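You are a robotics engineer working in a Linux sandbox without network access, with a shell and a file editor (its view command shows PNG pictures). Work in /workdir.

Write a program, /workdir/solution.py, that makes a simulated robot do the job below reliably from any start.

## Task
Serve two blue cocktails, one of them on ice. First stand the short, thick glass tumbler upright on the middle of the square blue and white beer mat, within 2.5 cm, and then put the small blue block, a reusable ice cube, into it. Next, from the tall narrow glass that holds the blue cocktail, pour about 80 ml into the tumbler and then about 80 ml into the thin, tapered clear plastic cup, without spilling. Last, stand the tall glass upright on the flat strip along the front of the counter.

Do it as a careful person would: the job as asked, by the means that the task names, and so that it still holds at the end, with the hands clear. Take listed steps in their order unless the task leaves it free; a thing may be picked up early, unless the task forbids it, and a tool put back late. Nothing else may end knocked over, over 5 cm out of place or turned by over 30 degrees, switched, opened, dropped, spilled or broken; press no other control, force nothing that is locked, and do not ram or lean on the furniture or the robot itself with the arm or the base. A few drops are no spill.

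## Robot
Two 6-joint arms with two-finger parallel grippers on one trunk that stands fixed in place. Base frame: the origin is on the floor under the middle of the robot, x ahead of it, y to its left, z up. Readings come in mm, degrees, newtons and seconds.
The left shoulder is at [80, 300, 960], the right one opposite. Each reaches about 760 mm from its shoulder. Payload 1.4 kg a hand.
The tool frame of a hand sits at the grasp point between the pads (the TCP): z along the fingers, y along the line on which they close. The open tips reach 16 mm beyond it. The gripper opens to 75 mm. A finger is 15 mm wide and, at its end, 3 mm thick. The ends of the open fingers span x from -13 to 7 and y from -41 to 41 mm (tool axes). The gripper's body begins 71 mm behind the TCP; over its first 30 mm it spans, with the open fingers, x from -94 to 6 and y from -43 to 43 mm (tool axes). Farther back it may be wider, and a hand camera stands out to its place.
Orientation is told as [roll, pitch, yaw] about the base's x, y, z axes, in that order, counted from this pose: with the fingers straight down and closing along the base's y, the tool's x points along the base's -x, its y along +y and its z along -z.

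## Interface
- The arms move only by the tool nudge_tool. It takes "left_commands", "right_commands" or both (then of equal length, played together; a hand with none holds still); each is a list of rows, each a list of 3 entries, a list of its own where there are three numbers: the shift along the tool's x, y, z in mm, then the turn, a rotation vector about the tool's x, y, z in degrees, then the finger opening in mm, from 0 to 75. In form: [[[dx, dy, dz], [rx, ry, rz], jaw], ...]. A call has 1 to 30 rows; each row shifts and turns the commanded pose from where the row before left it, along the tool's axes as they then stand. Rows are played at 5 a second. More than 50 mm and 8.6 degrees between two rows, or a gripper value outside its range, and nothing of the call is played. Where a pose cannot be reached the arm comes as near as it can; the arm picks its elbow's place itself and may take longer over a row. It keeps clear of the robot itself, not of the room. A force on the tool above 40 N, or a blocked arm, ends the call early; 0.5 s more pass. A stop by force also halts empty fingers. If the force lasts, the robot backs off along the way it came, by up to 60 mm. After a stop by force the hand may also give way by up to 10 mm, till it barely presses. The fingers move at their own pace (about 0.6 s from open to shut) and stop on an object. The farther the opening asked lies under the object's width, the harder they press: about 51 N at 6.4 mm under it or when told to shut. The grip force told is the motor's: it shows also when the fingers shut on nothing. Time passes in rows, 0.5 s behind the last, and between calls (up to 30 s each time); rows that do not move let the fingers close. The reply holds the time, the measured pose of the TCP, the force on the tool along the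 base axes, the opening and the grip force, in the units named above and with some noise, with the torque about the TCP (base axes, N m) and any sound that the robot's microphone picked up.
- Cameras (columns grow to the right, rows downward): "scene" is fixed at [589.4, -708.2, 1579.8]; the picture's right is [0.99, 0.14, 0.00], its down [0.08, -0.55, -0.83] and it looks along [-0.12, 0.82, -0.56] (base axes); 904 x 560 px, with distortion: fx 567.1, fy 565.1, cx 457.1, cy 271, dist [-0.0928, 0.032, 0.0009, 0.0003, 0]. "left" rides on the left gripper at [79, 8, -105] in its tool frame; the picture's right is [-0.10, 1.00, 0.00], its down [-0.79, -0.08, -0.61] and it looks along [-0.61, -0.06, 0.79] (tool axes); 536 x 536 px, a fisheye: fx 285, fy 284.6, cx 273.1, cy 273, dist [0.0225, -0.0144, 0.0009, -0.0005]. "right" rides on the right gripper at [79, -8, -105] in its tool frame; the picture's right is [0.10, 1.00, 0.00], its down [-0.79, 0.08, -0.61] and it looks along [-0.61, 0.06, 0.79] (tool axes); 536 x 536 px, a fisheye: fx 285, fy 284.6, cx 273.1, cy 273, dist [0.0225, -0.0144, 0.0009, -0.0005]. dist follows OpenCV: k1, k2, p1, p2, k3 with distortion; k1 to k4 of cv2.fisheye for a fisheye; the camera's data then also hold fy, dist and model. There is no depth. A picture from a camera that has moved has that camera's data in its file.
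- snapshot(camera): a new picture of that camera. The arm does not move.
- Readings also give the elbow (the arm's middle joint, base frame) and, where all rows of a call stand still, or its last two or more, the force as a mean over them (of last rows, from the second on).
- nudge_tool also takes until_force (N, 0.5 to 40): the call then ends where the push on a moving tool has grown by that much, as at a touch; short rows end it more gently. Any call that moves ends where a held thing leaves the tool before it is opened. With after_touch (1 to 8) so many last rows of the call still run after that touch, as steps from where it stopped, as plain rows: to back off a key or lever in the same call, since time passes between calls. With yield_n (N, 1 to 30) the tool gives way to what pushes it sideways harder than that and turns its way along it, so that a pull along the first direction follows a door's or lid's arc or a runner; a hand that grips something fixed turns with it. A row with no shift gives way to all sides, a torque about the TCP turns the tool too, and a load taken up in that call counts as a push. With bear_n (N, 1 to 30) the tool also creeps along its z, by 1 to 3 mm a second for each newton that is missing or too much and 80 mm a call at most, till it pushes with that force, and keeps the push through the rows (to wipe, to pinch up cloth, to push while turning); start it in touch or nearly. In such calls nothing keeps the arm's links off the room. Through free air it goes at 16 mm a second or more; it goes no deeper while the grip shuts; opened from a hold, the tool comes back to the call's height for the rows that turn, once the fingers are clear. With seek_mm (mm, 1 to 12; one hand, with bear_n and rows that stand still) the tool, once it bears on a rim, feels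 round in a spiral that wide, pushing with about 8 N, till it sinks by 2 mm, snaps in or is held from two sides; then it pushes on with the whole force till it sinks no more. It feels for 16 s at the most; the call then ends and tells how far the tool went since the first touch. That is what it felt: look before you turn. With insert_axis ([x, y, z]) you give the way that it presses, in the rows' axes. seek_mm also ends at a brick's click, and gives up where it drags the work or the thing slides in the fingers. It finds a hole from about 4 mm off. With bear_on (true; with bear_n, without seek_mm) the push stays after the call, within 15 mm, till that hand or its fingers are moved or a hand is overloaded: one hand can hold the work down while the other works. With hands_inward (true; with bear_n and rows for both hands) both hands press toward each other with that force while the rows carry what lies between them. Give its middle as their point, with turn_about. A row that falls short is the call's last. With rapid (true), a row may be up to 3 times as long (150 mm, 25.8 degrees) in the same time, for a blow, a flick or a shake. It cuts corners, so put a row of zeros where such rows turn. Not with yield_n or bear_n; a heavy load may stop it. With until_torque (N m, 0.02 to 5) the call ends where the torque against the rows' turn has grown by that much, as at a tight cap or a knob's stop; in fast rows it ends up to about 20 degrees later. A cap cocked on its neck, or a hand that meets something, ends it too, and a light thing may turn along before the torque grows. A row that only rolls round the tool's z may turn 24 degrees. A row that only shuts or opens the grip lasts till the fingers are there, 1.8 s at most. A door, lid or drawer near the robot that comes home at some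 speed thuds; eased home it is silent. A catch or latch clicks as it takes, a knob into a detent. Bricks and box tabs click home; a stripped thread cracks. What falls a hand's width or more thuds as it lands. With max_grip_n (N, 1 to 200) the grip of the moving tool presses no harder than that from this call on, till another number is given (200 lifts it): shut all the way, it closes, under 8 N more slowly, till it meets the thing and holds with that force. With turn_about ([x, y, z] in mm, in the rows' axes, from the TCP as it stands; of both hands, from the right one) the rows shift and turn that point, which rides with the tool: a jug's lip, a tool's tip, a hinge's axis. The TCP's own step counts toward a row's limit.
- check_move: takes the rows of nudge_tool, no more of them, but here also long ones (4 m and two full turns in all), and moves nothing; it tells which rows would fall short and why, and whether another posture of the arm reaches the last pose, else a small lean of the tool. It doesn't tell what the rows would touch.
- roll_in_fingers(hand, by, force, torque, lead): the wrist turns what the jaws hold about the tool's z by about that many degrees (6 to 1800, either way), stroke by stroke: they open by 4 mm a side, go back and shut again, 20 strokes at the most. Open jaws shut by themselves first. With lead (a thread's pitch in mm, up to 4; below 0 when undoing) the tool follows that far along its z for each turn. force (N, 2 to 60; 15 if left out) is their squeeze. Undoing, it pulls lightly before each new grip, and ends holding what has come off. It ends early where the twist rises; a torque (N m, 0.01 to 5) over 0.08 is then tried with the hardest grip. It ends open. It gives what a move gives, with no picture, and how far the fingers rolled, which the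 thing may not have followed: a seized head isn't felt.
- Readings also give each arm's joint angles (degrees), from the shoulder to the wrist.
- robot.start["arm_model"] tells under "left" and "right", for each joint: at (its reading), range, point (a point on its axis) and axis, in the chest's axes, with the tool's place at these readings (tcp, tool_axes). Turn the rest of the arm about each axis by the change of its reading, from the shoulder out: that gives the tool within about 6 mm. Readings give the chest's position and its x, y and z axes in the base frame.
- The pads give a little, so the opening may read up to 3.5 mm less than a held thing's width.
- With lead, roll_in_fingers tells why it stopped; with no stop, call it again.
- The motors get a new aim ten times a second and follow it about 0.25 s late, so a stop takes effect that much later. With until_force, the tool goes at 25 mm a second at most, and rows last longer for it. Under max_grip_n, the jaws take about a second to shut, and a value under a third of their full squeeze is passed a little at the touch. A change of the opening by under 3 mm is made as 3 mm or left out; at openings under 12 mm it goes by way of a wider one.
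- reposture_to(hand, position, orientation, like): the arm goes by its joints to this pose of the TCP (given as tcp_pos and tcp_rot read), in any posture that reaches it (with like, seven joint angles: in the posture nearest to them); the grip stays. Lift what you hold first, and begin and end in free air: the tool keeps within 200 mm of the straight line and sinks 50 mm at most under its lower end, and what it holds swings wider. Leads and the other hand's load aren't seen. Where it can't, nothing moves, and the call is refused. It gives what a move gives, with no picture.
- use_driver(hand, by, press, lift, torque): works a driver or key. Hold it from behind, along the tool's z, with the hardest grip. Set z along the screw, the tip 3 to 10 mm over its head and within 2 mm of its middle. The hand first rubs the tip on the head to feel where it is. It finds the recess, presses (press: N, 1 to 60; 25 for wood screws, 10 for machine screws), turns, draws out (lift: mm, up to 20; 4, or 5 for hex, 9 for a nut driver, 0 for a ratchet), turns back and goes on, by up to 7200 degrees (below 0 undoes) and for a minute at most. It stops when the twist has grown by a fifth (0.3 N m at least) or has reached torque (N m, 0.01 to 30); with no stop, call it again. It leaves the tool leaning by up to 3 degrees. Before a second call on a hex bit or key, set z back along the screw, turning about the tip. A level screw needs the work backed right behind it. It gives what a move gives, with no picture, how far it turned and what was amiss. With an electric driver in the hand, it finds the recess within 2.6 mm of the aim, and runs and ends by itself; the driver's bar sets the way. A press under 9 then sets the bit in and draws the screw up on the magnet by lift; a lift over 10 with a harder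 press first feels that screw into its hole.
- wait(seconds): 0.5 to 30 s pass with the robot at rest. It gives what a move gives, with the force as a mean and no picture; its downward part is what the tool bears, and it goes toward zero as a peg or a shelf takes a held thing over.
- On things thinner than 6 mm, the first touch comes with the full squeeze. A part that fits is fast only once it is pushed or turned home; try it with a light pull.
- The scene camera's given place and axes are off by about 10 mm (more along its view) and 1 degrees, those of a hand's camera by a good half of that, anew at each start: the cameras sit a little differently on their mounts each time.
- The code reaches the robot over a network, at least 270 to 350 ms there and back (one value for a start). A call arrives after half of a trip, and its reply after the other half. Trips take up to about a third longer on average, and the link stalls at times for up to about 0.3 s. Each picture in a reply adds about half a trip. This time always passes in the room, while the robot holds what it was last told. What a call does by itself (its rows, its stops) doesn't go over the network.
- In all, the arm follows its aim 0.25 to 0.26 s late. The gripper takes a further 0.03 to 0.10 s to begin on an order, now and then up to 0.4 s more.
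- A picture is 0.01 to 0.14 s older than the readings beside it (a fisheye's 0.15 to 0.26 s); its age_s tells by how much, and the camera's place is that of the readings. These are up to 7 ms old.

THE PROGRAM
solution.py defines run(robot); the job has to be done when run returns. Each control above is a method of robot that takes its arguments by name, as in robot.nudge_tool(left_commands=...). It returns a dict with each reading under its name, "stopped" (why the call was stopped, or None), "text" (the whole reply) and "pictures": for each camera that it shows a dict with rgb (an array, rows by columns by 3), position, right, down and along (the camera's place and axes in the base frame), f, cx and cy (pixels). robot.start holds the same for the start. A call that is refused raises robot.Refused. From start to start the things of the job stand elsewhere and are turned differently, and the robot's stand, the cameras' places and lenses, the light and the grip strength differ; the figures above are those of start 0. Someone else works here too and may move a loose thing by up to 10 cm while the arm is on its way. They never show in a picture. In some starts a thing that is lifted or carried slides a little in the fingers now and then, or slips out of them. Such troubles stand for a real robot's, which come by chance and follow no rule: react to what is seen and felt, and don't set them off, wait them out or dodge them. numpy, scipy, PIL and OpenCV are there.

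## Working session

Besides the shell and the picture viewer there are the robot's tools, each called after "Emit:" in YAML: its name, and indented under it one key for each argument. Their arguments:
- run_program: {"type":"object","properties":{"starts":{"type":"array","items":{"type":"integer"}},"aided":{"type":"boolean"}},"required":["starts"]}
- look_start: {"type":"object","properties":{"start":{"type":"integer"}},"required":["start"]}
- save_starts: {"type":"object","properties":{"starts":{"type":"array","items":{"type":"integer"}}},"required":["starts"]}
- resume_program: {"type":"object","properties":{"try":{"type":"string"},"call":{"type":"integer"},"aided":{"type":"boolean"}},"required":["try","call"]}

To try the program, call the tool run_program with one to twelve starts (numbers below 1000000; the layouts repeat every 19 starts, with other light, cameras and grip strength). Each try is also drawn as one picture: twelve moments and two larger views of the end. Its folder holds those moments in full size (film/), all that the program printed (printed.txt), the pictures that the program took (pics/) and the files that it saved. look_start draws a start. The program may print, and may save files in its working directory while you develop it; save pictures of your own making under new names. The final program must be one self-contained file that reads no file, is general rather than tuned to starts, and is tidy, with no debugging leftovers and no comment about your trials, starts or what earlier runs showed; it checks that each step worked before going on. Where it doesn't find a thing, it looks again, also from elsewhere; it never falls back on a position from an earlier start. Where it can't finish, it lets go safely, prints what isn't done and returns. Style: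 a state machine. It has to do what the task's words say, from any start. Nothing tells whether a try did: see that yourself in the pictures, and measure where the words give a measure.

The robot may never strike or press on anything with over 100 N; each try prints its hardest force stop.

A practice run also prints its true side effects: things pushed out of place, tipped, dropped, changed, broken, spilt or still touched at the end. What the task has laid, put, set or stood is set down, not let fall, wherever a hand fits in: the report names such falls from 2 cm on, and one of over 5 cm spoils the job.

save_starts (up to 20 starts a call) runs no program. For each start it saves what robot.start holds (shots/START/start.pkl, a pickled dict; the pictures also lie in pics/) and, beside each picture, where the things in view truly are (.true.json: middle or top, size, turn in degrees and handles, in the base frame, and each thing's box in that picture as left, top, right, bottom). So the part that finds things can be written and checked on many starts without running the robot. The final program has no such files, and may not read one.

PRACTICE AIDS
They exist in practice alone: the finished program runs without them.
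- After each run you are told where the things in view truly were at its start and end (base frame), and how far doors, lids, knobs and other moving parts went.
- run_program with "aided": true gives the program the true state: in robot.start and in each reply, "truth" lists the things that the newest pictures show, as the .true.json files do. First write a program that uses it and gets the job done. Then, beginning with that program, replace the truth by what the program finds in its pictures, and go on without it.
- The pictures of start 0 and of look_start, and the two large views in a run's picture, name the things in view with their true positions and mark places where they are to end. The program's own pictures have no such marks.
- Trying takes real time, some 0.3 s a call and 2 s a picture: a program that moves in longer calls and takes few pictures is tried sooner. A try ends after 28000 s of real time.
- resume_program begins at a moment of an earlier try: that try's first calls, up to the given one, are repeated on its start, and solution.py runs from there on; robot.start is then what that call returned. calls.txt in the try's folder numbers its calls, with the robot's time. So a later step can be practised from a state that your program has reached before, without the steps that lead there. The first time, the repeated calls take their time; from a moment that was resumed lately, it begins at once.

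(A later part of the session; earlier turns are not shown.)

```bash
cd /workdir && dev/notes.sh '.' runs/009_start15 | awk '/== take_tumbler/{f=1} f' | head -75 | grep -v 'saw scene' | cut -c1-140 | awk '/== take_cube/{exit} {print}'
```

```text
#17 t38 == take_tumbler
#18 t38 -- pick tumbler
#20 t46 grip 36.0 -> 35.9 err [-1.8 -0.4 -0.3] [-0.2 0.3 -0. ]
#20 t46 -- inspect tumbler
#22 t50 saw left tumbler score 1.00 z 0.5 tilt [-1. -2.1] d 261 map-true [3.1 0.1]
#25 t56 settled left at [592. 223. 1046.] err [0.1 1. 1.1] [-0.1 0.2 0.1] trim [0.4 -1.2 1.1 -1.1 0.1 0. ]
#26 t56 last look tumbler [0. 0.]
#29 t63 settled left at [592. 223. 986.] err [0.5 -0.1 -0.7] [0. 0.3 -0.1] trim [0. 0.5 0.1 -0.4 -0.1 -0. ]
#30 t64 grip 0.0 -> 6.6 err [-0.8 2.3 -1.8] [0.8 0.7 0.4]
#33 t70 settled left at [592. 223. 1016.] err [-0.4 -0.3 0.9] [-0.1 -0.3 -0.3] trim [0. -0.3 -0.5 0.2 0.6 -0.3]
#33 t70 holds tumbler left pitch 52.0 az 12 width 6.6 6.6 foot [65.5 -37.5 57.7] offsets [-0.1 -0.2 -0.2 0.4 -0.7 -2.7 1.2 -0.2 1.2]
#33 t70 == place_tumbler
#33 t70 -- inspect mat
#34 t73 STOPPED stopped in row 7 (left hand): the held thing left the tool; the commanded pose is now the measured one
#34 t73 SETBACK the left hand was stopped: stopped in row 7 (left hand): the held thing left the tool; the commanded pose is now the measure
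#34 t73 == recover
#37 t78 grip 36.0 -> 35.9 err [6.6 -2.9 22. ] [-1.9 -4. 0.1]
#37 t78 == survey
#38 t78 miss scene mat span 75
#38 t78 miss scene mat span 260
#38 t78 -- search tumbler
#39 t78 saw left mat score 1.00 z 0.9 tilt [-0.3 0.4] d 239 map-true [5.5 -0.9]
#39 t78 saw left tumbler score 0.86 z 2.0 tilt [0.1 0.2] d 212 map-true [3.9 0.5]
#39 t78 == take_tumbler
#40 t78 miss scene mat span 74
#40 t78 miss scene mat span 260
#40 t78 -- pick tumbler
#41 t83 grip 36.0 -> 35.9 err [6.5 -2.7 21.9] [-1.9 -3.9 0.1]
#41 t83 -- inspect tumbler
#43 t85 saw left mat score 1.00 z -3.0 tilt [0.2 0.4] d 357 map-true [5.7 -1.2]
#43 t85 saw left tumbler score 0.85 z 0.2 tilt [-0.6 -0.1] d 261 map-true [3.8 1. ]
#47 t93 settled left at [621. 213. 1046.] err [-0.6 1.5 -2.1] [0.2 0.4 0.1] trim [-0.1 -2.4 0.1 -3.7 -1.2 1.4]
#48 t93 saw left mat score 0.99 z 1.0 tilt [-0.2 0. ] d 297 map-true [5.5 -0.9]
#48 t93 last look tumbler [0. 0.]
#51 t100 settled left at [621. 213. 986.] err [0.9 1.7 -3.9] [0.1 0.4 0.2] trim [0.1 -0.5 -1.6 -2.9 -0.8 1.4]
#52 t102 grip 0.0 -> 5.9 err [-0.1 1.3 -4.5] [0.5 0.4 0.3]
#53 t105 settled left at [621. 213. 1016.] err [-1.8 1.9 0.4] [0.3 -0.1 0.3] trim [0.1 -0.5 -1.6 -2.9 -0.8 1.4]
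#53 t105 holds tumbler left pitch 52.0 az -13 width 5.9 5.5 foot [67.9 -37.5 59.6] offsets [-0.3 -0.2 0. -0.1 -0.9 -3.1 0.9 -0.7 0.5]
#53 t105 == place_tumbler
#53 t105 -- inspect mat
#55 t108 saw left mat score 0.86 z 2.4 tilt [-0.5 -0. ] d 181 map-true [5.4 -0.8]
#55 t108 -- set_down
#56 t110 settled left at [611. 48. 1022.] err [0.5 1.9 0.5] [1.2 0.1 0.2] trim [0.1 -0.5 -1.6 -2.9 -0.8 1.4]
#58 t114 settled left at [611. 48. 998.] err [-1.1 3.3 2. ] [1.1 -0. 0.2] trim [0.2 -0.7 -2.2 -1.6 0.2 0.5]
#60 t118 grip 36.0 -> 35.5 err [6.4 -1.8 1.9] [0.3 -0.6 0.3]
#61 t121 -- inspect tumbler
#62 t121 miss left tumbler span 74
#62 t121 miss left tumbler span 260
#63 t121 miss scene mat span 73
#63 t121 miss scene mat span 260
#63 t121 miss scene tumbler span 74
#63 t121 miss scene tumbler span 260
#65 t125 saw left tumbler score 0.81 z 2.5 tilt [0.2 0.2] d 221 map-true [4.9 -6.8]
```

```bash
cd /workdir && dev/notes.sh '==|holds|SETBACK|TRUTH|iced|GAUGE|miss (right|left) tumbler span 260|saw (left|right) tumbler' runs/009_start15 | awk '/#11[0-9] /{f=1} f' | cut -c1-120 | head -50
```

```text
#111 t218 == take_cube
#124 t239 holds cube left pitch 52.0 az -26 width 44.5 44.5 foot [35.5 -0. 27.2] offsets [0.2 0.3 0. -0.5 -0.6 -3.2 0.7 
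#124 t239 == lower_cube
#126 t242 saw left tumbler score 0.90 z 1.4 tilt [0.1 -0.2] d 276 map-true [4.8 -6.9]
#133 t259 == take_cube
#147 t282 holds cube left pitch 52.0 az -26 width 44.5 44.5 foot [33.8 0. 27.7] offsets [0.1 0.4 -0. -0.5 -0.6 -3.1 0.3 
#147 t282 == lower_cube
#149 t285 saw left tumbler score 0.92 z 1.3 tilt [0. -0.2] d 269 map-true [4.6 -6.6]
#159 t305 == check_ice
#161 t307 saw left tumbler score 0.84 z 1.0 tilt [0.1 0. ] d 256 map-true [2.6 -5.7]
#161 t307 iced True
#161 t307 == take_glass
#177 t341 holds glass right pitch 75.0 az -19 width 60.8 61.2 foot [84.3 0. 22.9] offsets [-0.5 -0.7 0.5 -0.9 -0.5 4.6 -
#177 t341 == plan_pour
#177 t341 == gauge_glass
#179 t346 miss right tumbler span 260
#182 t350 miss right tumbler span 260
#185 t354 miss right tumbler span 260
#186 t354 SETBACK the tumbler can't be seen where it stood
#186 t354 == recover
#187 t356 == survey
#189 t356 miss right tumbler span 260
#191 t362 miss right tumbler span 260
#193 t366 miss right tumbler span 260
#195 t370 miss right tumbler span 260
#197 t374 saw right tumbler score 0.69 z -25.4 tilt [3.1 -3.7] d 461 map-true [195.5 39.7]
#197 t374 == plan_pour
#197 t374 == stand_glass
#208 t398 miss right tumbler span 260
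#208 t398 == take_tumbler
#209 t398 SETBACK the tumbler can't be taken
#209 t398 == recover
#210 t401 == take_tumbler
#211 t401 SETBACK the tumbler can't be taken
#211 t401 == recover
#212 t403 == take_tumbler
#213 t403 SETBACK the tumbler can't be taken
#213 t403 == give_up
```

```bash
cd /workdir && wc -l src/*.py && cat src/a_head.py src/b_view.py
```

```text
   74 src/a_head.py
   90 src/b_view.py
  294 src/c_shapes.py
   54 src/d_fingers.py
   71 src/e_arm.py
  226 src/f_hand.py
  114 src/g_map.py
  207 src/h_plan.py
   99 src/i_level.py
  227 src/j_crew.py
  280 src/k_job.py
 1736 total
"""Serve two blue cocktails, one of them on ice. Lengths are in mm, angles in degrees."""
import copy
import itertools
from typing import NamedTuple

import cv2
import numpy as np
from scipy.linalg import block_diag
from scipy.spatial.transform import Rotation

UP = np.array([0.0, 0.0, 1.0])
FINGERS_DOWN = np.diag([-1.0, 1.0, -1.0])
COUNTER = 900.0
WORK_AREA = np.array([[320.0, -650.0], [830.0, 650.0]])


class Setback(Exception):
    """A step did not go as planned."""


def turn(vector):
    """Rotation matrix for a rotation vector in degrees."""
    return cv2.Rodrigues(np.radians(np.asarray(vector, float)))[0]


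def turn_vector(matrix):
    return Rotation.from_matrix(matrix).as_rotvec(degrees=True)


def heading(azimuth):
    a = np.radians(azimuth)
    return np.stack([np.cos(a), np.sin(a), np.zeros_like(a)], -1)


def bearing(vector):
    return np.degrees(np.arctan2(vector[..., 1], vector[..., 0]))


def flat_distance(a, b):
    return float(np.hypot(a[0] - b[0], a[1] - b[1]))


def at_height(point, z):
    return np.array([point[0], point[1], z], float)


def attitude(azimuth, pitch):
    """Tool axes with the fingers `pitch` off straight down, pointing towards `azimuth`."""
    azimuth, pitch = np.broadcast_arrays(np.asarray(azimuth, float), np.radians(pitch))
    ahead, sine, cosine = heading(azimuth), np.sin(pitch)[..., None], np.cos(pitch)[..., None]
    return np.stack([-cosine * ahead - sine * UP, heading(azimuth + 90), sine * ahead - cosine * UP], -1)


def posed(points, position, axes):
    """Points given in a frame's axes, for one pose of that frame or for many."""
    return position[..., None, :] + points @ np.swapaxes(axes, -1, -2)


def combinations(*choices):
    """One flat array for each choice, together covering all their combinations."""
    return [part.ravel().astype(float) for part in np.meshgrid(*choices, indexing="ij")]


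def unit(vectors):
    return vectors / (np.linalg.norm(vectors, axis=-1, keepdims=True) + 1e-12)


def dot(a, b):
    return np.sum(a * b, -1)


def across(vectors):
    """Unit normals of directions in a picture."""
    return unit(np.stack([-vectors[..., 1], vectors[..., 0]], -1))


# ---------------------------------------------------------------- pictures

def sample(image, pixels):
    """Bilinear values of a one-channel picture at an array of pixel positions."""
    grid = np.ascontiguousarray(pixels, np.float32).reshape(-1, pixels.shape[-2], 2)
    parts = [cv2.remap(image, grid[i:i + 30000], None, cv2.INTER_LINEAR, borderMode=cv2.BORDER_REPLICATE)
             for i in range(0, len(grid), 30000)]
    return np.concatenate(parts).reshape(pixels.shape[:-1])


class View:
    """One picture with its lens, its pose and the channels in which things are sought."""

    def __init__(self, picture):
        self.position = np.array(picture["position"], float)
        u, _, vt = np.linalg.svd(np.array([picture["right"], picture["down"], picture["along"]], float).T)
        self.axes = u @ vt
        self.focal = np.array([picture["f"], picture.get("fy", picture["f"])], float)
        self.middle = np.array([picture["cx"], picture["cy"]], float)
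        self.dist = np.array(picture.get("dist", np.zeros(5)), float)
        self.fisheye = picture.get("model") == "fisheye"
        self.tilt_play = 4.0 if self.fisheye else 0.5
        self.rgb = np.asarray(picture["rgb"])[..., :3].astype(np.float32)
        self.size = np.array(self.rgb.shape[1::-1])
        smooth = cv2.GaussianBlur(self.rgb, (0, 0), 0.6)
        red, green, blue = cv2.split(smooth)
        self.channels = {
            "dark": -np.log(smooth.mean(2) + 12),
            "bright": np.log(smooth.mean(2) + 12),
            "shade": -smooth.mean(2) / (np.percentile(smooth[::8, ::8], 75) + 1),
            "blue": (blue - red) / (blue + red + 25),
            "not red": -(red / (cv2.dilate(cv2.blur(red, (5, 5)), np.ones((15, 15))) + 20)) ** 2,
        }
        self.usable = np.zeros(self.rgb.shape[:2], np.uint8)
        self.usable[3:-3, 3:-3] = 1
        if self.fisheye:
            lit = cv2.blur(self.rgb.max(2), (3, 3)) > 5
            rows, cols = np.indices(lit.shape)
            outer = np.hypot(cols - self.middle[0], rows - self.middle[1]) > 0.5 * self.size[0]
            self.usable[cv2.dilate((outer & ~lit).astype(np.uint8), np.ones((11, 11))) > 0] = 0

    def lens(self, points):
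        """Pixels of points given in the camera's axes."""
        x, y, z = np.moveaxis(points, -1, 0)
        k = self.dist.tolist()
        if self.fisheye:
            r = np.hypot(x, y) + 1e-9
            t = np.arctan2(r, z)
            s = t * t
            gain = t * (1 + s * (k[0] + s * (k[1] + s * (k[2] + s * k[3])))) / r
            a, b = x * gain, y * gain
        else:
            z = np.maximum(z, 1.0)
            x, y = x / z, y / z
            s = np.minimum(x * x + y * y, 2.0)
            gain = 1 + s * (k[0] + s * (k[1] + s * k[4]))
            a = x * gain + 2 * k[2] * x * y + k[3] * (s + 2 * x * x)
            b = y * gain + k[2] * (s + 2 * y * y) + 2 * k[3] * x * y
        return np.stack([a, b], -1) * self.focal.astype(a.dtype) + self.middle.astype(a.dtype)

    def project(self, points):
        return self.lens((points - self.position.astype(points.dtype)) @ self.axes.astype(points.dtype))

    def rays(self, pixels):
        """Unit directions, in the base frame, of the rays through pixels."""
        wanted = (np.asarray(pixels, float) - self.middle) / self.focal
        flat = wanted.copy()
        for _ in range(8):
            r = np.linalg.norm(flat, axis=-1, keepdims=True) + 1e-12
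            if self.fisheye:
                ray = np.concatenate([flat / r * np.sin(r), np.cos(r)], -1)
            else:
                ray = np.concatenate([flat, np.ones_like(r)], -1)
            flat = flat + wanted - (self.lens(ray) - self.middle) / self.focal
        return unit(ray) @ self.axes.T

    def sees(self, pixels):
        index = np.clip(np.rint(pixels).astype(int), 0, self.size - 1)
        return self.usable[index[..., 1], index[..., 0]] > 0

    def hide(self, pixels, margin=4):
        """Marks the convex hull of some pixels as not to be used."""
        hull = cv2.convexHull(np.rint(np.clip(pixels, -2000, 2000)).astype(np.int32))
        cv2.fillConvexPoly(self.usable, hull, 0)
        cv2.polylines(self.usable, [hull], True, 0, 2 * margin)

    def pixel_size(self, point):
        return float(np.linalg.norm(point - self.position) / self.focal[0])
```

```bash
cd /workdir && cat src/c_shapes.py src/d_fingers.py
```

```text
# ---------------------------------------------------------------- shapes and their outlines

class Shape:
    """A thing standing on the counter. Its place is (x, y, z of its foot, yaw)."""

    channel = "dark"
    line_width = 0.0      # width of the line that is traced; 0 for a step edge
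    contrast = 0.1        # a response of this size counts as clearly seen
    radius = height = foot = weight = 0.0
    lowest_view = 20.0    # the least angle from above at which a hand's camera can measure it
    farthest_view = 460.0
    lifts = (-16, 0, 16)  # the seeming heights at which a hand's camera seeks it
    yaws, yaw_play = (0.0,), 0.001
    slack = 2.0           # pixels by which a searched place may miss the line

    def outline(self, eye):
        """Points and tangents of the outline, in the thing's own axes, seen from `eye`."""
        raise NotImplementedError

    def hull(self):
        """Points on an upright cylinder around the thing, in its own axes."""
        angles, heights = combinations(np.arange(12) * 30.0, np.linspace(0, self.height, 2 + int(self.height / 40)))
        return self.radius * heading(angles) + heights[:, None] * UP

    def flank(self, view, foot):
        """Pixels from the middle of the traced line to its clear background."""
        return 0.5 * self.line_width / view.pixel_size(foot + self.height * UP) + 1.6 if self.line_width else 1.0

    def response(self, before, here, after):
        return here - (before + after) / 2 if self.line_width else before - after

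    def clearness(self, before, here, after):
        strength = here - np.maximum(before, after) if self.line_width else before - after
        return np.clip(strength / self.contrast, 0, 1)

    def marks(self, view, pixels, normals, traced):
        """How surely the outline shows at each of its fitted pixels."""
        return traced

    def measurable(self, view, places):
        """Whether a camera is near and high enough for measuring the thing at some places."""
        rays = view.position - places[..., :3] - self.height * UP
        steep = unit(rays)[..., 2] > np.sin(np.radians(self.lowest_view - 2))
        return steep & (np.linalg.norm(rays, axis=-1) < self.farthest_view) | (not view.fisheye)

    def reaches(self, view):
        """How far to look for the outline in each round of a fit, in pixels."""
        return (8, 5, 3, 2, 1.5) if view.fisheye else (3, 2, 1.5)

    def scores(self, view, places):
        return line_scores(view, self, places, self.slack)

    def candidates(self, view, region, heights, count=5):
        """The most promising and mutually distinct places in a region."""
        step = 1.6 * self.slack * view.pixel_size(at_height(region.mean(0), heights[0] + self.height))
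        places = np.stack(combinations(*(np.arange(*span, step) for span in region.T), heights, self.yaws), 1)
        places = places[view.sees(view.project(places[:, :3] + self.height * UP)) & self.measurable(view, places)]
        if not len(places):
            return []
        scores, best = self.scores(view, places), []
        for _ in range(count):
            best.append(places[np.argmax(scores)])
            scores[np.linalg.norm(places[:, :3] - best[-1][:3], axis=1) < 9] = -1
        return best


class Vessel(Shape):
    """A glass or cup, recognised by the dark ring of its rim."""

    def __init__(self, radius, height, ring, line_width, contrast, foot=0.0, weight=0.0):
        self.radius, self.height, self.ring, self.foot, self.weight = radius, height, ring, foot, weight
        self.line_width, self.contrast = line_width, contrast

    def outline(self, eye, count=72):
        angles = np.arange(count) * 360.0 / count
        return self.ring * heading(angles) + (self.height - 0.5) * UP, heading(angles + 90)


class Cup(Vessel):
    """The plastic cup. Its thin rim shows dark or bright, and it may stand in the bright collar of a carrier."""

    slack, lowest_view, farthest_view, lifts = 0.8, 22.0, 380.0, (-18, -9, 0, 9, 18)

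    def __init__(self):
        super().__init__(radius=41.0, height=75.0, ring=41.0, line_width=1.2, contrast=0.05, foot=-5.0)
        self.collar = Vessel(radius=34.0, height=4.0, ring=33.5, line_width=4.0, contrast=0.05)
        self.collar.channel = "bright"

    def response(self, before, here, after):
        return np.abs(here - (before + after) / 2)

    def clearness(self, before, here, after):
        strength = np.maximum(here - np.maximum(before, after), 0.7 * (np.minimum(before, after) - here))
        return np.clip(strength / self.contrast, 0, 1)

    def marks(self, view, pixels, normals, traced):
        """Only a thin dark line that lies right on the ring counts, and best so on an even ground."""
        steps = np.arange(-20, 21) / 4
        profile = profiles(view, self, pixels, normals, steps, np.arange(-3, 4))
        before, here, after = profile[:, 1:26], profile[:, 8:33], profile[:, 15:40]
        best = np.arange(len(pixels)), np.argmax(here - (before + after) / 2, 1)
        marks = (np.abs(best[1] - 12) <= 3) * np.clip((here - np.maximum(before, after))[best] / 0.02, 0, 1)
        return (0.12 + marks * np.where(np.abs(profile[:, 0] - profile[:, -1]) < 0.15, 1, 0.5)) * view.sees(pixels)

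    def scores(self, view, places):
        return line_scores(view, self, places, self.slack) + 0.5 * line_scores(view, self.collar, places, 1.5)


class Mat(Shape):
    """The beer mat, recognised by its printed blue frame."""

    channel, line_width, contrast = "blue", 5.0, 0.12
    radius, height, frame = 66.0, 2.0, 39.3
    yaws, yaw_play, slack = np.arange(8) * 11.25, 30.0, 3.5

    def outline(self, eye):
        out = heading(np.repeat(np.arange(4) * 90.0, 12))
        along = np.cross(UP, out)
        return self.frame * out + np.tile(np.linspace(-31, 31, 12), 4)[:, None] * along + self.height * UP, along


class Cube(Shape):
    """The ice cube, recognised by its blue silhouette."""

    channel, contrast = "not red", 0.12
    radius, height, half, rounding = 32.0, 45.0, 22.5, 2.3
    yaw_play, weight, lowest_view = 30.0, 0.8, 10.0

    def outline(self, eye):
        middle, core = self.half * UP, self.half - self.rounding
        points, tangents = [], []
        for i, j in itertools.combinations(range(3), 2):
            for a, b in itertools.product((-1, 1), repeat=2):
                first, second = a * np.eye(3)[i], b * np.eye(3)[j]
                facing = [(eye - middle) @ n > self.half for n in (first, second)]
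                if facing[0] == facing[1]:
                    continue
                along, edge = np.cross(first, second), middle + core * (first + second)
                out = unit(np.cross(along, edge - eye))
                if out @ (first + second) < 0:
                    along, out = -along, -out
                points.append(edge + self.rounding * out + np.linspace(-18, 18, 12)[:, None] * along)
                tangents.append(np.tile(-along, (12, 1)))
        return np.concatenate(points), np.concatenate(tangents)

    def candidates(self, view, region, heights, count=3):
        """Places under the blue patches that are nearest in size to the cube, each at several yaws."""
        blue = cv2.morphologyEx((view.channels["blue"] > 0.17) * view.usable, cv2.MORPH_OPEN, np.ones((7, 7)))
        _, _, stats, middles = cv2.connectedComponentsWithStats(blue)
        patches = []
        for area, ray in zip(stats[1:, 4], view.rays(middles[1:])):
            middle = view.position + ray * (heights.mean() + self.half - view.position[2]) / ray[2]
            misfit = abs(np.log(area * view.pixel_size(middle) ** 2 / 3000))
            if ray[2] < 0 and misfit < 1.2 and np.all((region[0] < middle[:2]) & (middle[:2] < region[1])):
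                patches.append((misfit, *middle))
        return [np.array([x, y, z - self.half, yaw]) for _, x, y, z in sorted(patches)[:count] for yaw in (0, 30, 60)]

    def hull(self):
        return np.stack(combinations(*[np.linspace(-self.half, self.half, 3)] * 3), 1) + self.half * UP

    def reaches(self, view):
        return (14, 8, 4, 2, 1.5) if view.fisheye else (5, 3, 2, 1.5)


TUMBLER = Vessel(radius=40.0, height=92.0, ring=38.8, line_width=2.8, contrast=0.15, weight=2.6)
GLASS = Vessel(radius=32.0, height=150.0, ring=31.0, line_width=2.0, contrast=0.15, weight=5.2)
CUP, MAT, CUBE = Cup(), Mat(), Cube()
SHAPES = {"mat": MAT, "cube": CUBE, "glass": GLASS, "tumbler": TUMBLER, "cup": CUP}


def profiles(view, shape, pixels, normals, steps, spread=(-1, 0, 1)):
    """The picture across an outline at each of its pixels, averaged a little way along it."""
    path = pixels[:, None] + steps[None, :, None] * normals[:, None]
    return np.mean([sample(view.channels[shape.channel], path + k * across(normals)[:, None]) for k in spread], 0)


def trace(view, shape, pixels, normals, reach, flank):
    """For each outline point: the offset along its normal to the best line or edge, and how clear that is."""
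    side = int(round(2 * flank))
    steps = np.arange(-int(2 * reach) - 2 * side - 1, int(2 * reach) + 2 * side + 2) / 2
    profile = profiles(view, shape, pixels, normals, steps)
    triple, steps = (profile[:, :-2 * side], profile[:, side:-side], profile[:, 2 * side:]), steps[side:-side]
    response, clearness = shape.response(*triple), shape.clearness(*triple)
    merit = response * (0.3 + clearness) * (1 - 0.3 * (steps / (reach + 1)) ** 2)
    best = np.arange(len(pixels)), side + np.argmax(merit[:, side:-side], 1)
    near = np.abs(steps - steps[best[1], None]) <= side / 2 + 0.5
    mass = near * (np.maximum(response - 0.4 * response[best][:, None], 0) + 1e-9)
    return mass @ steps / mass.sum(1), clearness[best] * view.sees(pixels)


def solve(residuals, start, weights, spread, centre, scale):
    """Robust least squares; each unknown is also drawn to `centre`. Returns the unknowns and their covariance."""
    x = np.array(start, float)
    for _ in range(4):
        r = residuals(x)
        slope = np.stack([(residuals(x + 0.01 * e) - r) / 0.01 for e in np.eye(len(x))], 1)
        w = weights / (1 + (r / scale) ** 2) ** 2 / scale ** 2
        covariance = np.linalg.inv(slope.T @ (slope * w[:, None]) + np.diag(spread ** -2.0))
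        x -= covariance @ (slope.T @ (w * r) + (x - centre) * spread ** -2.0)
    return x, covariance


class Sighting(NamedTuple):
    place: np.ndarray        # x, y, z of the foot, yaw
    tilt: np.ndarray         # seeming tilt about x and y
    covariance: np.ndarray   # of x, y, z and the tilt
    score: float             # share of the visible outline that was found


def fit_outline(view, shape, pose_for, start, spread, reaches):
    """Fits the unknowns from which pose_for() makes a shape's foot and axes to the shape's outline in a picture.

    Returns them, their covariance and the share of the visible outline that was found.
    """
    x = start

    def pixels_for(local, x):
        return view.project(posed(local, *pose_for(x)))

    for reach in reaches:
        foot, axes = pose_for(x)
        local, tangents = shape.outline((view.position - foot) @ axes)
        pixels = pixels_for(local, x)
        normals = across(pixels_for(local + 0.1 * tangents, x) - pixels)
        offsets, weights = trace(view, shape, pixels, normals, reach, shape.flank(view, foot))
        targets = pixels + offsets[:, None] * normals

        def residuals(x):
            return dot(pixels_for(local, x) - targets, normals)

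        x, covariance = solve(residuals, x, weights, spread, start, 0.5 + 0.3 * reach)
    marks = shape.marks(view, pixels_for(local, x), normals, weights * (np.abs(residuals(x)) < 1.0))
    return x, covariance, float(marks.sum() / max(np.sum(view.sees(pixels)), 0.7 * len(pixels)))


def fit(view, shape, place):
    """Fits a standing shape to a picture. It may seem raised and tilted, as from a camera whose pose is off."""
    def pose_for(x):
        axes = turn([x[4], x[5], 0]) @ turn([0, 0, x[3]])
        return x[:3] + shape.height * (UP - axes[:, 2]), axes

    spread = np.array([50, 50, 20, shape.yaw_play, view.tilt_play, view.tilt_play], float)
    x, covariance, score = fit_outline(view, shape, pose_for, np.r_[place, 0.0, 0.0], spread, shape.reaches(view))
    return Sighting(x[:4], x[4:], np.delete(np.delete(covariance, 3, 0), 3, 1), score)


def line_maps(view, shape, flank, slack, window):
    """How clearly a line runs through each pixel of a window, for twelve directions."""
    (left, top), (right, bottom) = window
    image = view.channels[shape.channel][top:bottom, left:right]
    maps = []

    def shifted(picture, by):
        return cv2.warpAffine(picture, np.float32([[1, 0, by[0]], [0, 1, by[1]]]), picture.shape[::-1],
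                              borderMode=cv2.BORDER_REPLICATE)

    for normal in heading(np.arange(12) * 15.0)[:, :2]:
        along = 1.3 * np.array([normal[1], -normal[0]])
        smooth = (image + shifted(image, along) + shifted(image, -along)) / 3
        ridge = shape.clearness(shifted(smooth, -flank * normal), smooth, shifted(smooth, flank * normal))
        maps.append(np.max([shifted(ridge, k * normal) for k in np.linspace(-slack, slack, 2 * int(slack) + 3)], 0))
    return np.stack(maps) * view.usable[top:bottom, left:right]


def line_scores(view, shape, places, slack):
    """How much of a shape that is drawn in lines shows at each of many places."""
    local, tangents = (part[::2].astype(np.float32) for part in shape.outline(None))
    forward, left = (heading(places[:, 3:] + k).astype(np.float32) for k in (0, 90))
    pixels = view.project(places[:, None, :3].astype(np.float32) + local[:, :1] * forward + local[:, 1:2] * left
                          + local[:, 2:] * UP.astype(np.float32))
    along = np.roll(pixels, -1, 1) - np.roll(pixels, 1, 1)
    direction = np.rint(np.degrees(np.arctan2(along[..., 0], -along[..., 1])) / 15).astype(int) % 12
    index = np.clip(np.rint(pixels).astype(int), 0, view.size - 1)
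    window = np.maximum(index.min((0, 1)) - 8, 0), np.minimum(index.max((0, 1)) + 8, view.size)
    maps = line_maps(view, shape, shape.flank(view, np.median(places, 0)[:3]), slack, window)
    index -= window[0]
    return maps[direction, index[..., 1], index[..., 0]].mean(1)


def find(view, shape, region, lifts, leeway, expected=None):
    """Sightings of an upright shape within a region ((x, y) to (x, y)) or at an expected place, the best first.

    It is sought at the given `lifts` above its true height, and may turn out to seem `leeway` above or below it.
    """
    level = COUNTER + shape.foot
    places = shape.candidates(view, np.array(region, float), level + np.array(lifts, float))
    if expected is not None:
        places.append(expected)
    sightings = [fit(view, shape, place) for place in places]
    return sorted((s for s in sightings
                   if abs(s.place[2] - level) < leeway and np.hypot(*s.tilt) < 11 and shape.measurable(view, s.place)),
                  key=lambda s: 0.15 * abs(s.place[2] - level) / leeway - s.score)


# ---------------------------------------------------------------- the gripper's own shape

# The outline of one finger as its camera sees it: x, y from the pad, z in tool axes.
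FINGER_EDGE = np.array([[6, 21.7, -45], [6, 7.4, -10.8], [6, 2.7, 16], [6, 0, 16], [-6.7, 0, 16], [-35.8, 0, -25]])
FINGER = np.array([[x, y, z] for z, wide, thick in ((16, -7, 3), (2, -17, 5.5), (-11, -26, 7.5), (-25, -42, 13),
                                                    (-48, -90, 23), (-71, -94, 25))
                   for x in (6, (6 + wide) / 2, wide) for y in (0, thick)], float)
PALM = np.stack(combinations(np.linspace(-94, 8, 5), np.linspace(-48, 48, 5), (-62, -101)), 1)
# Balls (x, y, z, radius) around the gripper's motor, the camera and the camera's bracket.
BALLS = np.array([[-44, 0, -120, 40], [-44, 0, -160, 42], [79, 0, -105, 18], [50, 0, -117, 14], [20, 0, -128, 14]], float)
MIRROR = np.array([1, -1, 1])


class Silhouette(Shape):
    channel, contrast = "shade", 0.25


def both_fingers(points, opening):
    points = points + [0, opening / 2, 0]
    return np.concatenate([points, points * MIRROR])


def find_mount(view, opening):
    """How a hand's camera is shifted and turned on its mount, from the fingers in a view posed in tool axes.

    Also returns the share of the fingers' outline that was found.
    """
    counts = (10, 6, 2, 4, 10)
    edges = list(zip(FINGER_EDGE, FINGER_EDGE[1:], counts))
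    points = both_fingers(np.concatenate([np.linspace(a, b, n + 2)[1:-1] for a, b, n in edges]), opening)
    tangents = np.concatenate([np.tile(unit(b - a), (n, 1)) for a, b, n in edges])
    tangents = np.concatenate([tangents, -tangents * MIRROR])

    def pixels_for(x, points=points):
        return view.lens((points - view.position - x[:3]) @ view.axes @ turn(x[3:]))

    x = np.zeros(6)
    normals = across(pixels_for(x, points + 0.1 * tangents) - pixels_for(x))
    shifts = np.stack(combinations(*[np.arange(-16, 16.1, 2)] * 3), 1)
    pixels, dark = view.lens((points - view.position - shifts[:, None]) @ view.axes), view.channels["dark"]
    steps = sample(dark, pixels - 2.5 * normals) - sample(dark, pixels + 2.5 * normals)
    x[:3] = shifts[np.argmax(np.clip(steps, -0.5, 0.5).mean(1))]
    for reach in (5, 3, 2):
        pixels = pixels_for(x)
        offsets, weights = trace(view, Silhouette(), pixels, normals, reach, 1.0)
        targets = pixels + offsets[:, None] * normals

        def residuals(x):
            return dot(pixels_for(x) - targets, normals)

        x, _ = solve(residuals, x, weights, np.array([6, 6, 6, 0.4, 0.4, 0.4]), np.zeros(6), 0.5 + 0.3 * reach)
    return x[:3], turn(x[3:]), float(np.mean(weights * (np.abs(residuals(x)) < 1.0)))
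```

```bash
cd /workdir && cat src/e_arm.py src/f_hand.py
```

```text
# ---------------------------------------------------------------- arms

class Arm:
    """Closed-form kinematics of one arm, for many tool poses at once."""

    STIFFNESS = np.array([80.0, 80.0, 90.0, 10.0, 10.0, 10.0]) * 1000   # N mm per radian, of each joint

    def __init__(self, model, chest, side):
        joints = [i for i, axis in enumerate(model["axis"]) if np.any(axis)]
        points, axes = np.array(model["point"])[joints] + chest, np.array(model["axis"])[joints]
        wrist = points[4] + axes[4] * ((points[5] - points[4]) @ axes[4])
        tcp, tool = np.array(model["tcp"]) + chest, np.array(model["tool_axes"]).T
        self.side = side
        self.base = at_height(points[0], points[1][2])
        self.links = np.linalg.norm(np.diff([self.base, points[1], points[2], points[3], wrist], axis=0), axis=1)
        self.wrist = (wrist - tcp) @ tool
        self.limits = np.array(model["range"], float)[joints]
        self.zero = np.zeros(6)
        self.zero = np.array(model["at"])[joints] - self.posture(tcp, tool)[0]
        self.limits[2, 0] = self.zero[2] + 12   # keeps the elbow from straightening

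    def posture(self, position, axes):
        """Joint angles, points on the joints' axes, and those axes. Too far a pose gives a stretched arm."""
        offset, upper, fore, drop = self.links
        wrist = position + axes @ self.wrist
        out = unit((wrist - self.base) * [1, 1, 0])
        left, finger, closing = np.cross(UP, out), axes[..., 2], axes[..., 1]
        down = unit(finger - left * dot(finger, left)[..., None])
        shoulder, bend = self.base + offset * out, wrist - drop * down
        span = np.linalg.norm(bend - shoulder, axis=-1)

        def from_vertical(vector):
            return np.arctan2(dot(vector, out), vector[..., 2]) % (2 * np.pi)

        def corner(a, b, opposite):
            return np.arccos(np.clip((a * a + b * b - opposite * opposite) / (2 * a * b), -1, 1))

        lean, flex = from_vertical(bend - shoulder) - corner(upper, span, fore), np.pi - corner(upper, fore, span)
        elbow = shoulder + upper * (np.sin(lean)[..., None] * out + np.cos(lean)[..., None] * UP)
        hinge = np.cross(down, left)
        angles = np.degrees(np.stack([
            -self.side * np.arctan2(out[..., 1], out[..., 0]), lean, flex, from_vertical(down) - lean - flex,
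            self.side * np.arcsin(np.clip(dot(finger, left), -1, 1)),
            -self.side * np.arctan2(dot(closing, hinge), dot(closing, np.cross(hinge, finger)))], -1))
        points = np.stack([self.base + 0 * wrist, shoulder, elbow, bend, wrist, wrist], -2)
        lines = np.stack([-self.side * UP + 0 * wrist, left, left, left, self.side * hinge, -self.side * finger], -2)
        return angles + self.zero, points, lines

    def ease(self, angles):
        """How far joint angles lie inside the arm's range; below 0 they are out of reach."""
        return np.minimum(angles - self.limits[:, 0], self.limits[:, 1] - angles).min(-1)

    def pose(self, angles):
        """Position and axes of the tool at these joint angles."""
        offset, upper, fore, drop = self.links
        swing, lean, flex, bend, fold, roll = np.moveaxis(np.radians(angles - self.zero)[..., None], -2, 0)
        out = heading(-self.side * np.degrees(swing[..., 0]))
        left = np.cross(UP, out)
        first, second, down = (np.sin(a) * out + np.cos(a) * UP for a in (lean, lean + flex, lean + flex + bend))
        finger, hinge = np.cos(fold) * down + np.sin(self.side * fold) * left, np.cross(down, left)
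        closing = np.cos(roll) * np.cross(hinge, finger) - np.sin(self.side * roll) * hinge
        axes = np.stack([np.cross(closing, finger), closing, finger], -1)
        return self.base + offset * out + upper * first + fore * second + drop * down - axes @ self.wrist, axes

    def give(self, position, axes, weight, centre):
        """How far each joint gives way under a weight (N) that hangs at `centre` (tool axes)."""
        _, points, lines = self.posture(position, axes)
        levers = np.cross(lines, (position + axes @ centre)[..., None, :] - points)[..., 2]
        return np.degrees(-np.asarray(weight)[..., None] * levers / self.STIFFNESS)


# ---------------------------------------------------------------- hands

def blend(poses, marks, at):
    """Poses in between a list of poses that are reached at the given marks."""
    positions, axes = (np.array(part) for part in zip(*poses))
    leg = np.clip(np.searchsorted(marks, at) - 1, 0, len(poses) - 2)
    share = ((at - marks[leg]) / (marks[leg + 1] - marks[leg]))[:, None]
    turns = Rotation.from_matrix(np.swapaxes(axes[:-1], 1, 2) @ axes[1:]).as_rotvec()
    return (positions[leg] + share * (positions[leg + 1] - positions[leg]),
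            axes[leg] @ Rotation.from_rotvec(share * turns[leg]).as_matrix())


def timing(poses, speed, rate):
    """When each of a list of poses is reached, at `speed` mm and `rate` degrees a unit of time."""
    legs = [max(np.linalg.norm(b[0] - a[0]) / speed, np.linalg.norm(turn_vector(a[1].T @ b[1])) / rate, 1e-6)
            for a, b in zip(poses, poses[1:])]
    return np.r_[0, np.cumsum(legs)]


def raised(pose, by):
    return pose[0] + by * UP, pose[1]


class Load(NamedTuple):
    """A thing in the fingers."""
    name: str
    foot: np.ndarray   # the middle of its foot, in tool axes
    axes: np.ndarray   # its own axes, in tool axes
    pitch: float       # the tool's pitch at which it is about upright
    width: float       # the opening as read on it

    def hull(self):
        return posed(SHAPES[self.name].hull(), self.foot, self.axes)

    def centre(self):
        return self.foot + 0.36 * SHAPES[self.name].height * self.axes[:, 2]

    def lean(self):
        """The turn that would right it while the tool is at its pitch and points along x."""
        return np.degrees(np.cross(attitude(0, self.pitch) @ self.axes[:, 2], UP))

    def upright(self, azimuth):
        """The tool's axes at which it is upright, with the fingers towards `azimuth`."""
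        return attitude(azimuth, 0) @ FINGERS_DOWN @ turn(self.lean()) @ attitude(0, self.pitch)

    def tilt(self, axes):
        """How far it is from upright while the tool has these axes."""
        return float(np.degrees(np.arccos(np.clip(axes[2] @ self.axes[:, 2], -1, 1))))


class Hand:
    """One arm with its gripper and camera. Poses are true ones; the arm's flaws are made up for in here.

    Its offsets are the true joint angles less the read ones, followed by a shift of the whole arm.
    """

    ROW = 0.2   # seconds
    doubt = np.diag([1.0, 1.0, 1.2, 3.0, 3.0, 2.5, 5.0, 5.0, 4.0]) ** 2
    noise = np.array([1.5, 1.5, 0.6])

    def __init__(self, robot, name, side):
        self.robot, self.name, self.side, self.reading = robot, name, side, robot.start
        self.arm = Arm(robot.start["arm_model"][name], np.array(robot.start["chest position"]), side)
        self.offsets = np.zeros(9)
        self.trim = np.zeros(6)   # joint angles that are added to the command against friction
        self.load, self.weight, self.centre = None, 0.0, np.zeros(3)
        self.opening = 75.0
        self.aim = self.command = position, axes = self.read_pose()
        self.blank = view = View(robot.start["pictures"][name])
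        self.stated_mount = self.mount = (view.position - position) @ axes, axes.T @ view.axes

    # -- where it is

    def read_pose(self):
        rotation = Rotation.from_euler("xyz", self.reading[self.name + "_tcp_rot"], degrees=True)
        return np.array(self.reading[self.name + "_tcp_pos"], float), rotation.as_matrix() @ FINGERS_DOWN

    def true_pose(self, read, offsets):
        position, axes = self.arm.pose(self.arm.posture(*read)[0] + offsets[:6])
        return position + offsets[6:], axes

    def pose(self):
        return self.true_pose(self.read_pose(), self.offsets)

    def angles(self, positions, axes):
        """The joint angles that are read at true poses."""
        return self.arm.posture(positions - self.offsets[6:], axes)[0] - self.offsets[:6]

    def correct(self, offsets):
        self.aim = self.true_pose(self.arm.pose(self.angles(*self.aim)), offsets)
        self.offsets = offsets

    def width(self):
        return self.reading[self.name + "_grip_width"]

    def lost_load(self):
        return bool(self.load) and self.width() < max(self.load.width - 5, 0.4 * self.load.width)

    def error(self):
        """Shift and turn from where the tool is to where it should be."""
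        position, axes = self.pose()
        return self.aim[0] - position, turn_vector(self.aim[1] @ axes.T)

    # -- what it can do

    def ease(self, positions, axes, load):
        angles = self.angles(positions, axes)
        if load:
            angles = angles - self.arm.give(positions, axes, SHAPES[load.name].weight, load.centre())
        return self.arm.ease(angles)

    def body(self, positions, axes, opening):
        """Middles and radii of balls that stand for the gripper and the forearm, at many poses."""
        points = np.concatenate([both_fingers(FINGER, opening), PALM])
        joints = self.arm.posture(positions, axes)[1]
        elbow, bend = joints[..., 2:3, :], joints[..., 3:4, :]
        forearm = elbow + np.linspace(0, 1, 5)[:, None] * (bend - elbow)
        middles = np.concatenate([posed(np.concatenate([points, BALLS[:, :3]]), positions, axes), forearm], -2)
        return middles, np.r_[np.zeros(len(points)), BALLS[:, 3], np.full(5, 45.0)]

    # -- moving

    def commands(self, positions, axes, weights, trims):
        return self.arm.pose(self.angles(positions, axes) + trims
                             - self.arm.give(positions, axes, weights, self.centre))

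    def play(self, positions, axes):
        rows = []
        for position, frame in zip(positions, axes):
            last, last_frame = self.command
            rows.append([((position - last) @ last_frame).tolist(), turn_vector(last_frame.T @ frame).tolist(),
                         float(self.opening)])
            self.command = position, frame
        self.reading = self.robot.nudge_tool(**{self.name + "_commands": rows})
        trouble = self.reading["stopped"] or next((key for key in self.reading if "out of reach" in key), None)
        if trouble:
            self.aim, self.trim = self.pose(), np.zeros(6)
            self.command = self.commands(*self.aim, self.weight, self.trim)
            raise Setback(f"the {self.name} hand was stopped: {trouble}")

    def move(self, poses, speed=150.0, rate=30.0, weight=None, trim=None):
        """Goes smoothly through poses while the borne weight and the trim change to the given ones."""
        poses = [self.aim, *poses]
        marks = timing(poses, speed * self.ROW, rate * self.ROW)
        weights = np.array([self.weight, self.weight if weight is None else weight])
        trims = np.array([self.trim, self.trim if trim is None else trim])
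        length = max(marks[-1] + np.abs(trims[1] - trims[0]).max() / 2 + abs(weights[1] - weights[0]), 1.0)
        calls = int(np.ceil(length / 26))
        count = int(np.ceil(length / calls)) + 3
        paces = np.minimum(np.minimum(np.arange(count), np.arange(count)[::-1]) + 1, 4.0)
        for call in range(calls):
            shares = (call + np.cumsum(paces) / paces.sum()) / calls
            positions, axes = blend(poses, marks, shares * marks[-1])
            weight, trim = np.interp(shares, [0, 1], weights), trims[0] + shares[:, None] * (trims[1] - trims[0])
            self.play(*self.commands(positions, axes, weight, trim))
            self.aim, self.weight, self.trim = (positions[-1], axes[-1]), weight[-1], trim[-1]

    def settle(self, shift=2.0, angle=1.5, tries=3):
        """Trims the command till the tool is at its aim."""
        for _ in range(tries):
            off, turned = self.error()
            if np.linalg.norm(off) < shift and np.linalg.norm(turned) < angle:
                break
            lag = self.angles(*self.aim) - self.angles(*self.pose())
            self.move([self.aim], trim=np.clip(self.trim + lag, -6, 6))

    def grip(self, opening):
        self.opening = opening
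        self.play([self.command[0]], [self.command[1]])
        return self.width()

    # -- looking

    def camera(self, view, offsets):
        position, axes = self.true_pose(view.read_pose, offsets)
        return position + axes @ self.mount[0], axes @ self.mount[1]

    def pixels(self, points):
        """Where points given in tool axes show in the hand's pictures."""
        return self.blank.lens((points - self.mount[0]) @ self.mount[1])

    def masked(self, view, opening, load):
        """A copy of a view of this hand's camera in which the gripper and a load are left out."""
        view = copy.copy(view)
        view.usable = self.blank.usable.copy()
        parts = np.split(both_fingers(FINGER, opening), 2) + [PALM] + ([load.hull()] if load else [])
        for part in parts:
            view.hide(self.pixels(part))
        return view

    def look(self):
        """A new view from the hand's camera."""
        view = View(self.robot.snapshot(camera=self.name)["pictures"][self.name])
        axes = view.axes @ self.stated_mount[1].T
        view.eye, view.read_pose = self, (view.position - axes @ self.stated_mount[0], axes)
        view.position, view.axes = self.camera(view, self.offsets)
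        return self.masked(view, self.width(), self.load)

    def in_tool_axes(self, view):
        """A copy of a view of this hand's camera that is posed in tool axes and has nothing left out."""
        view = copy.copy(view)
        (view.position, view.axes), view.usable = self.mount, self.blank.usable.copy()
        return view

    def locate_load(self, view):
        """Finds in a view of this hand's camera how the load has slid and swung between the pads."""
        def pose_for(x):
            swing = turn([0, x[2], 0])
            return swing @ self.load.foot + [x[0], x[3], x[1]], swing @ self.load.axes

        view = self.masked(self.in_tool_axes(view), self.width(), None)
        x, _, score = fit_outline(view, SHAPES[self.load.name], pose_for, np.zeros(4), np.array([8, 8, 8, 1.0]),
                                  (24, 16, 10, 4, 2, 1.5))
        if score > 0.5:
            foot, axes = pose_for(x)
            self.load = self.load._replace(foot=foot, axes=axes)

    def calibrate(self):
        """Finds how the camera sits on its mount. Returns whether the fingers showed well enough."""
        self.mount = self.stated_mount
        shift, twist, score = find_mount(self.in_tool_axes(self.look()), self.width())
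        if score > 0.5:
            self.mount = self.mount[0] + shift, self.mount[1] @ twist
        return score > 0.5
```

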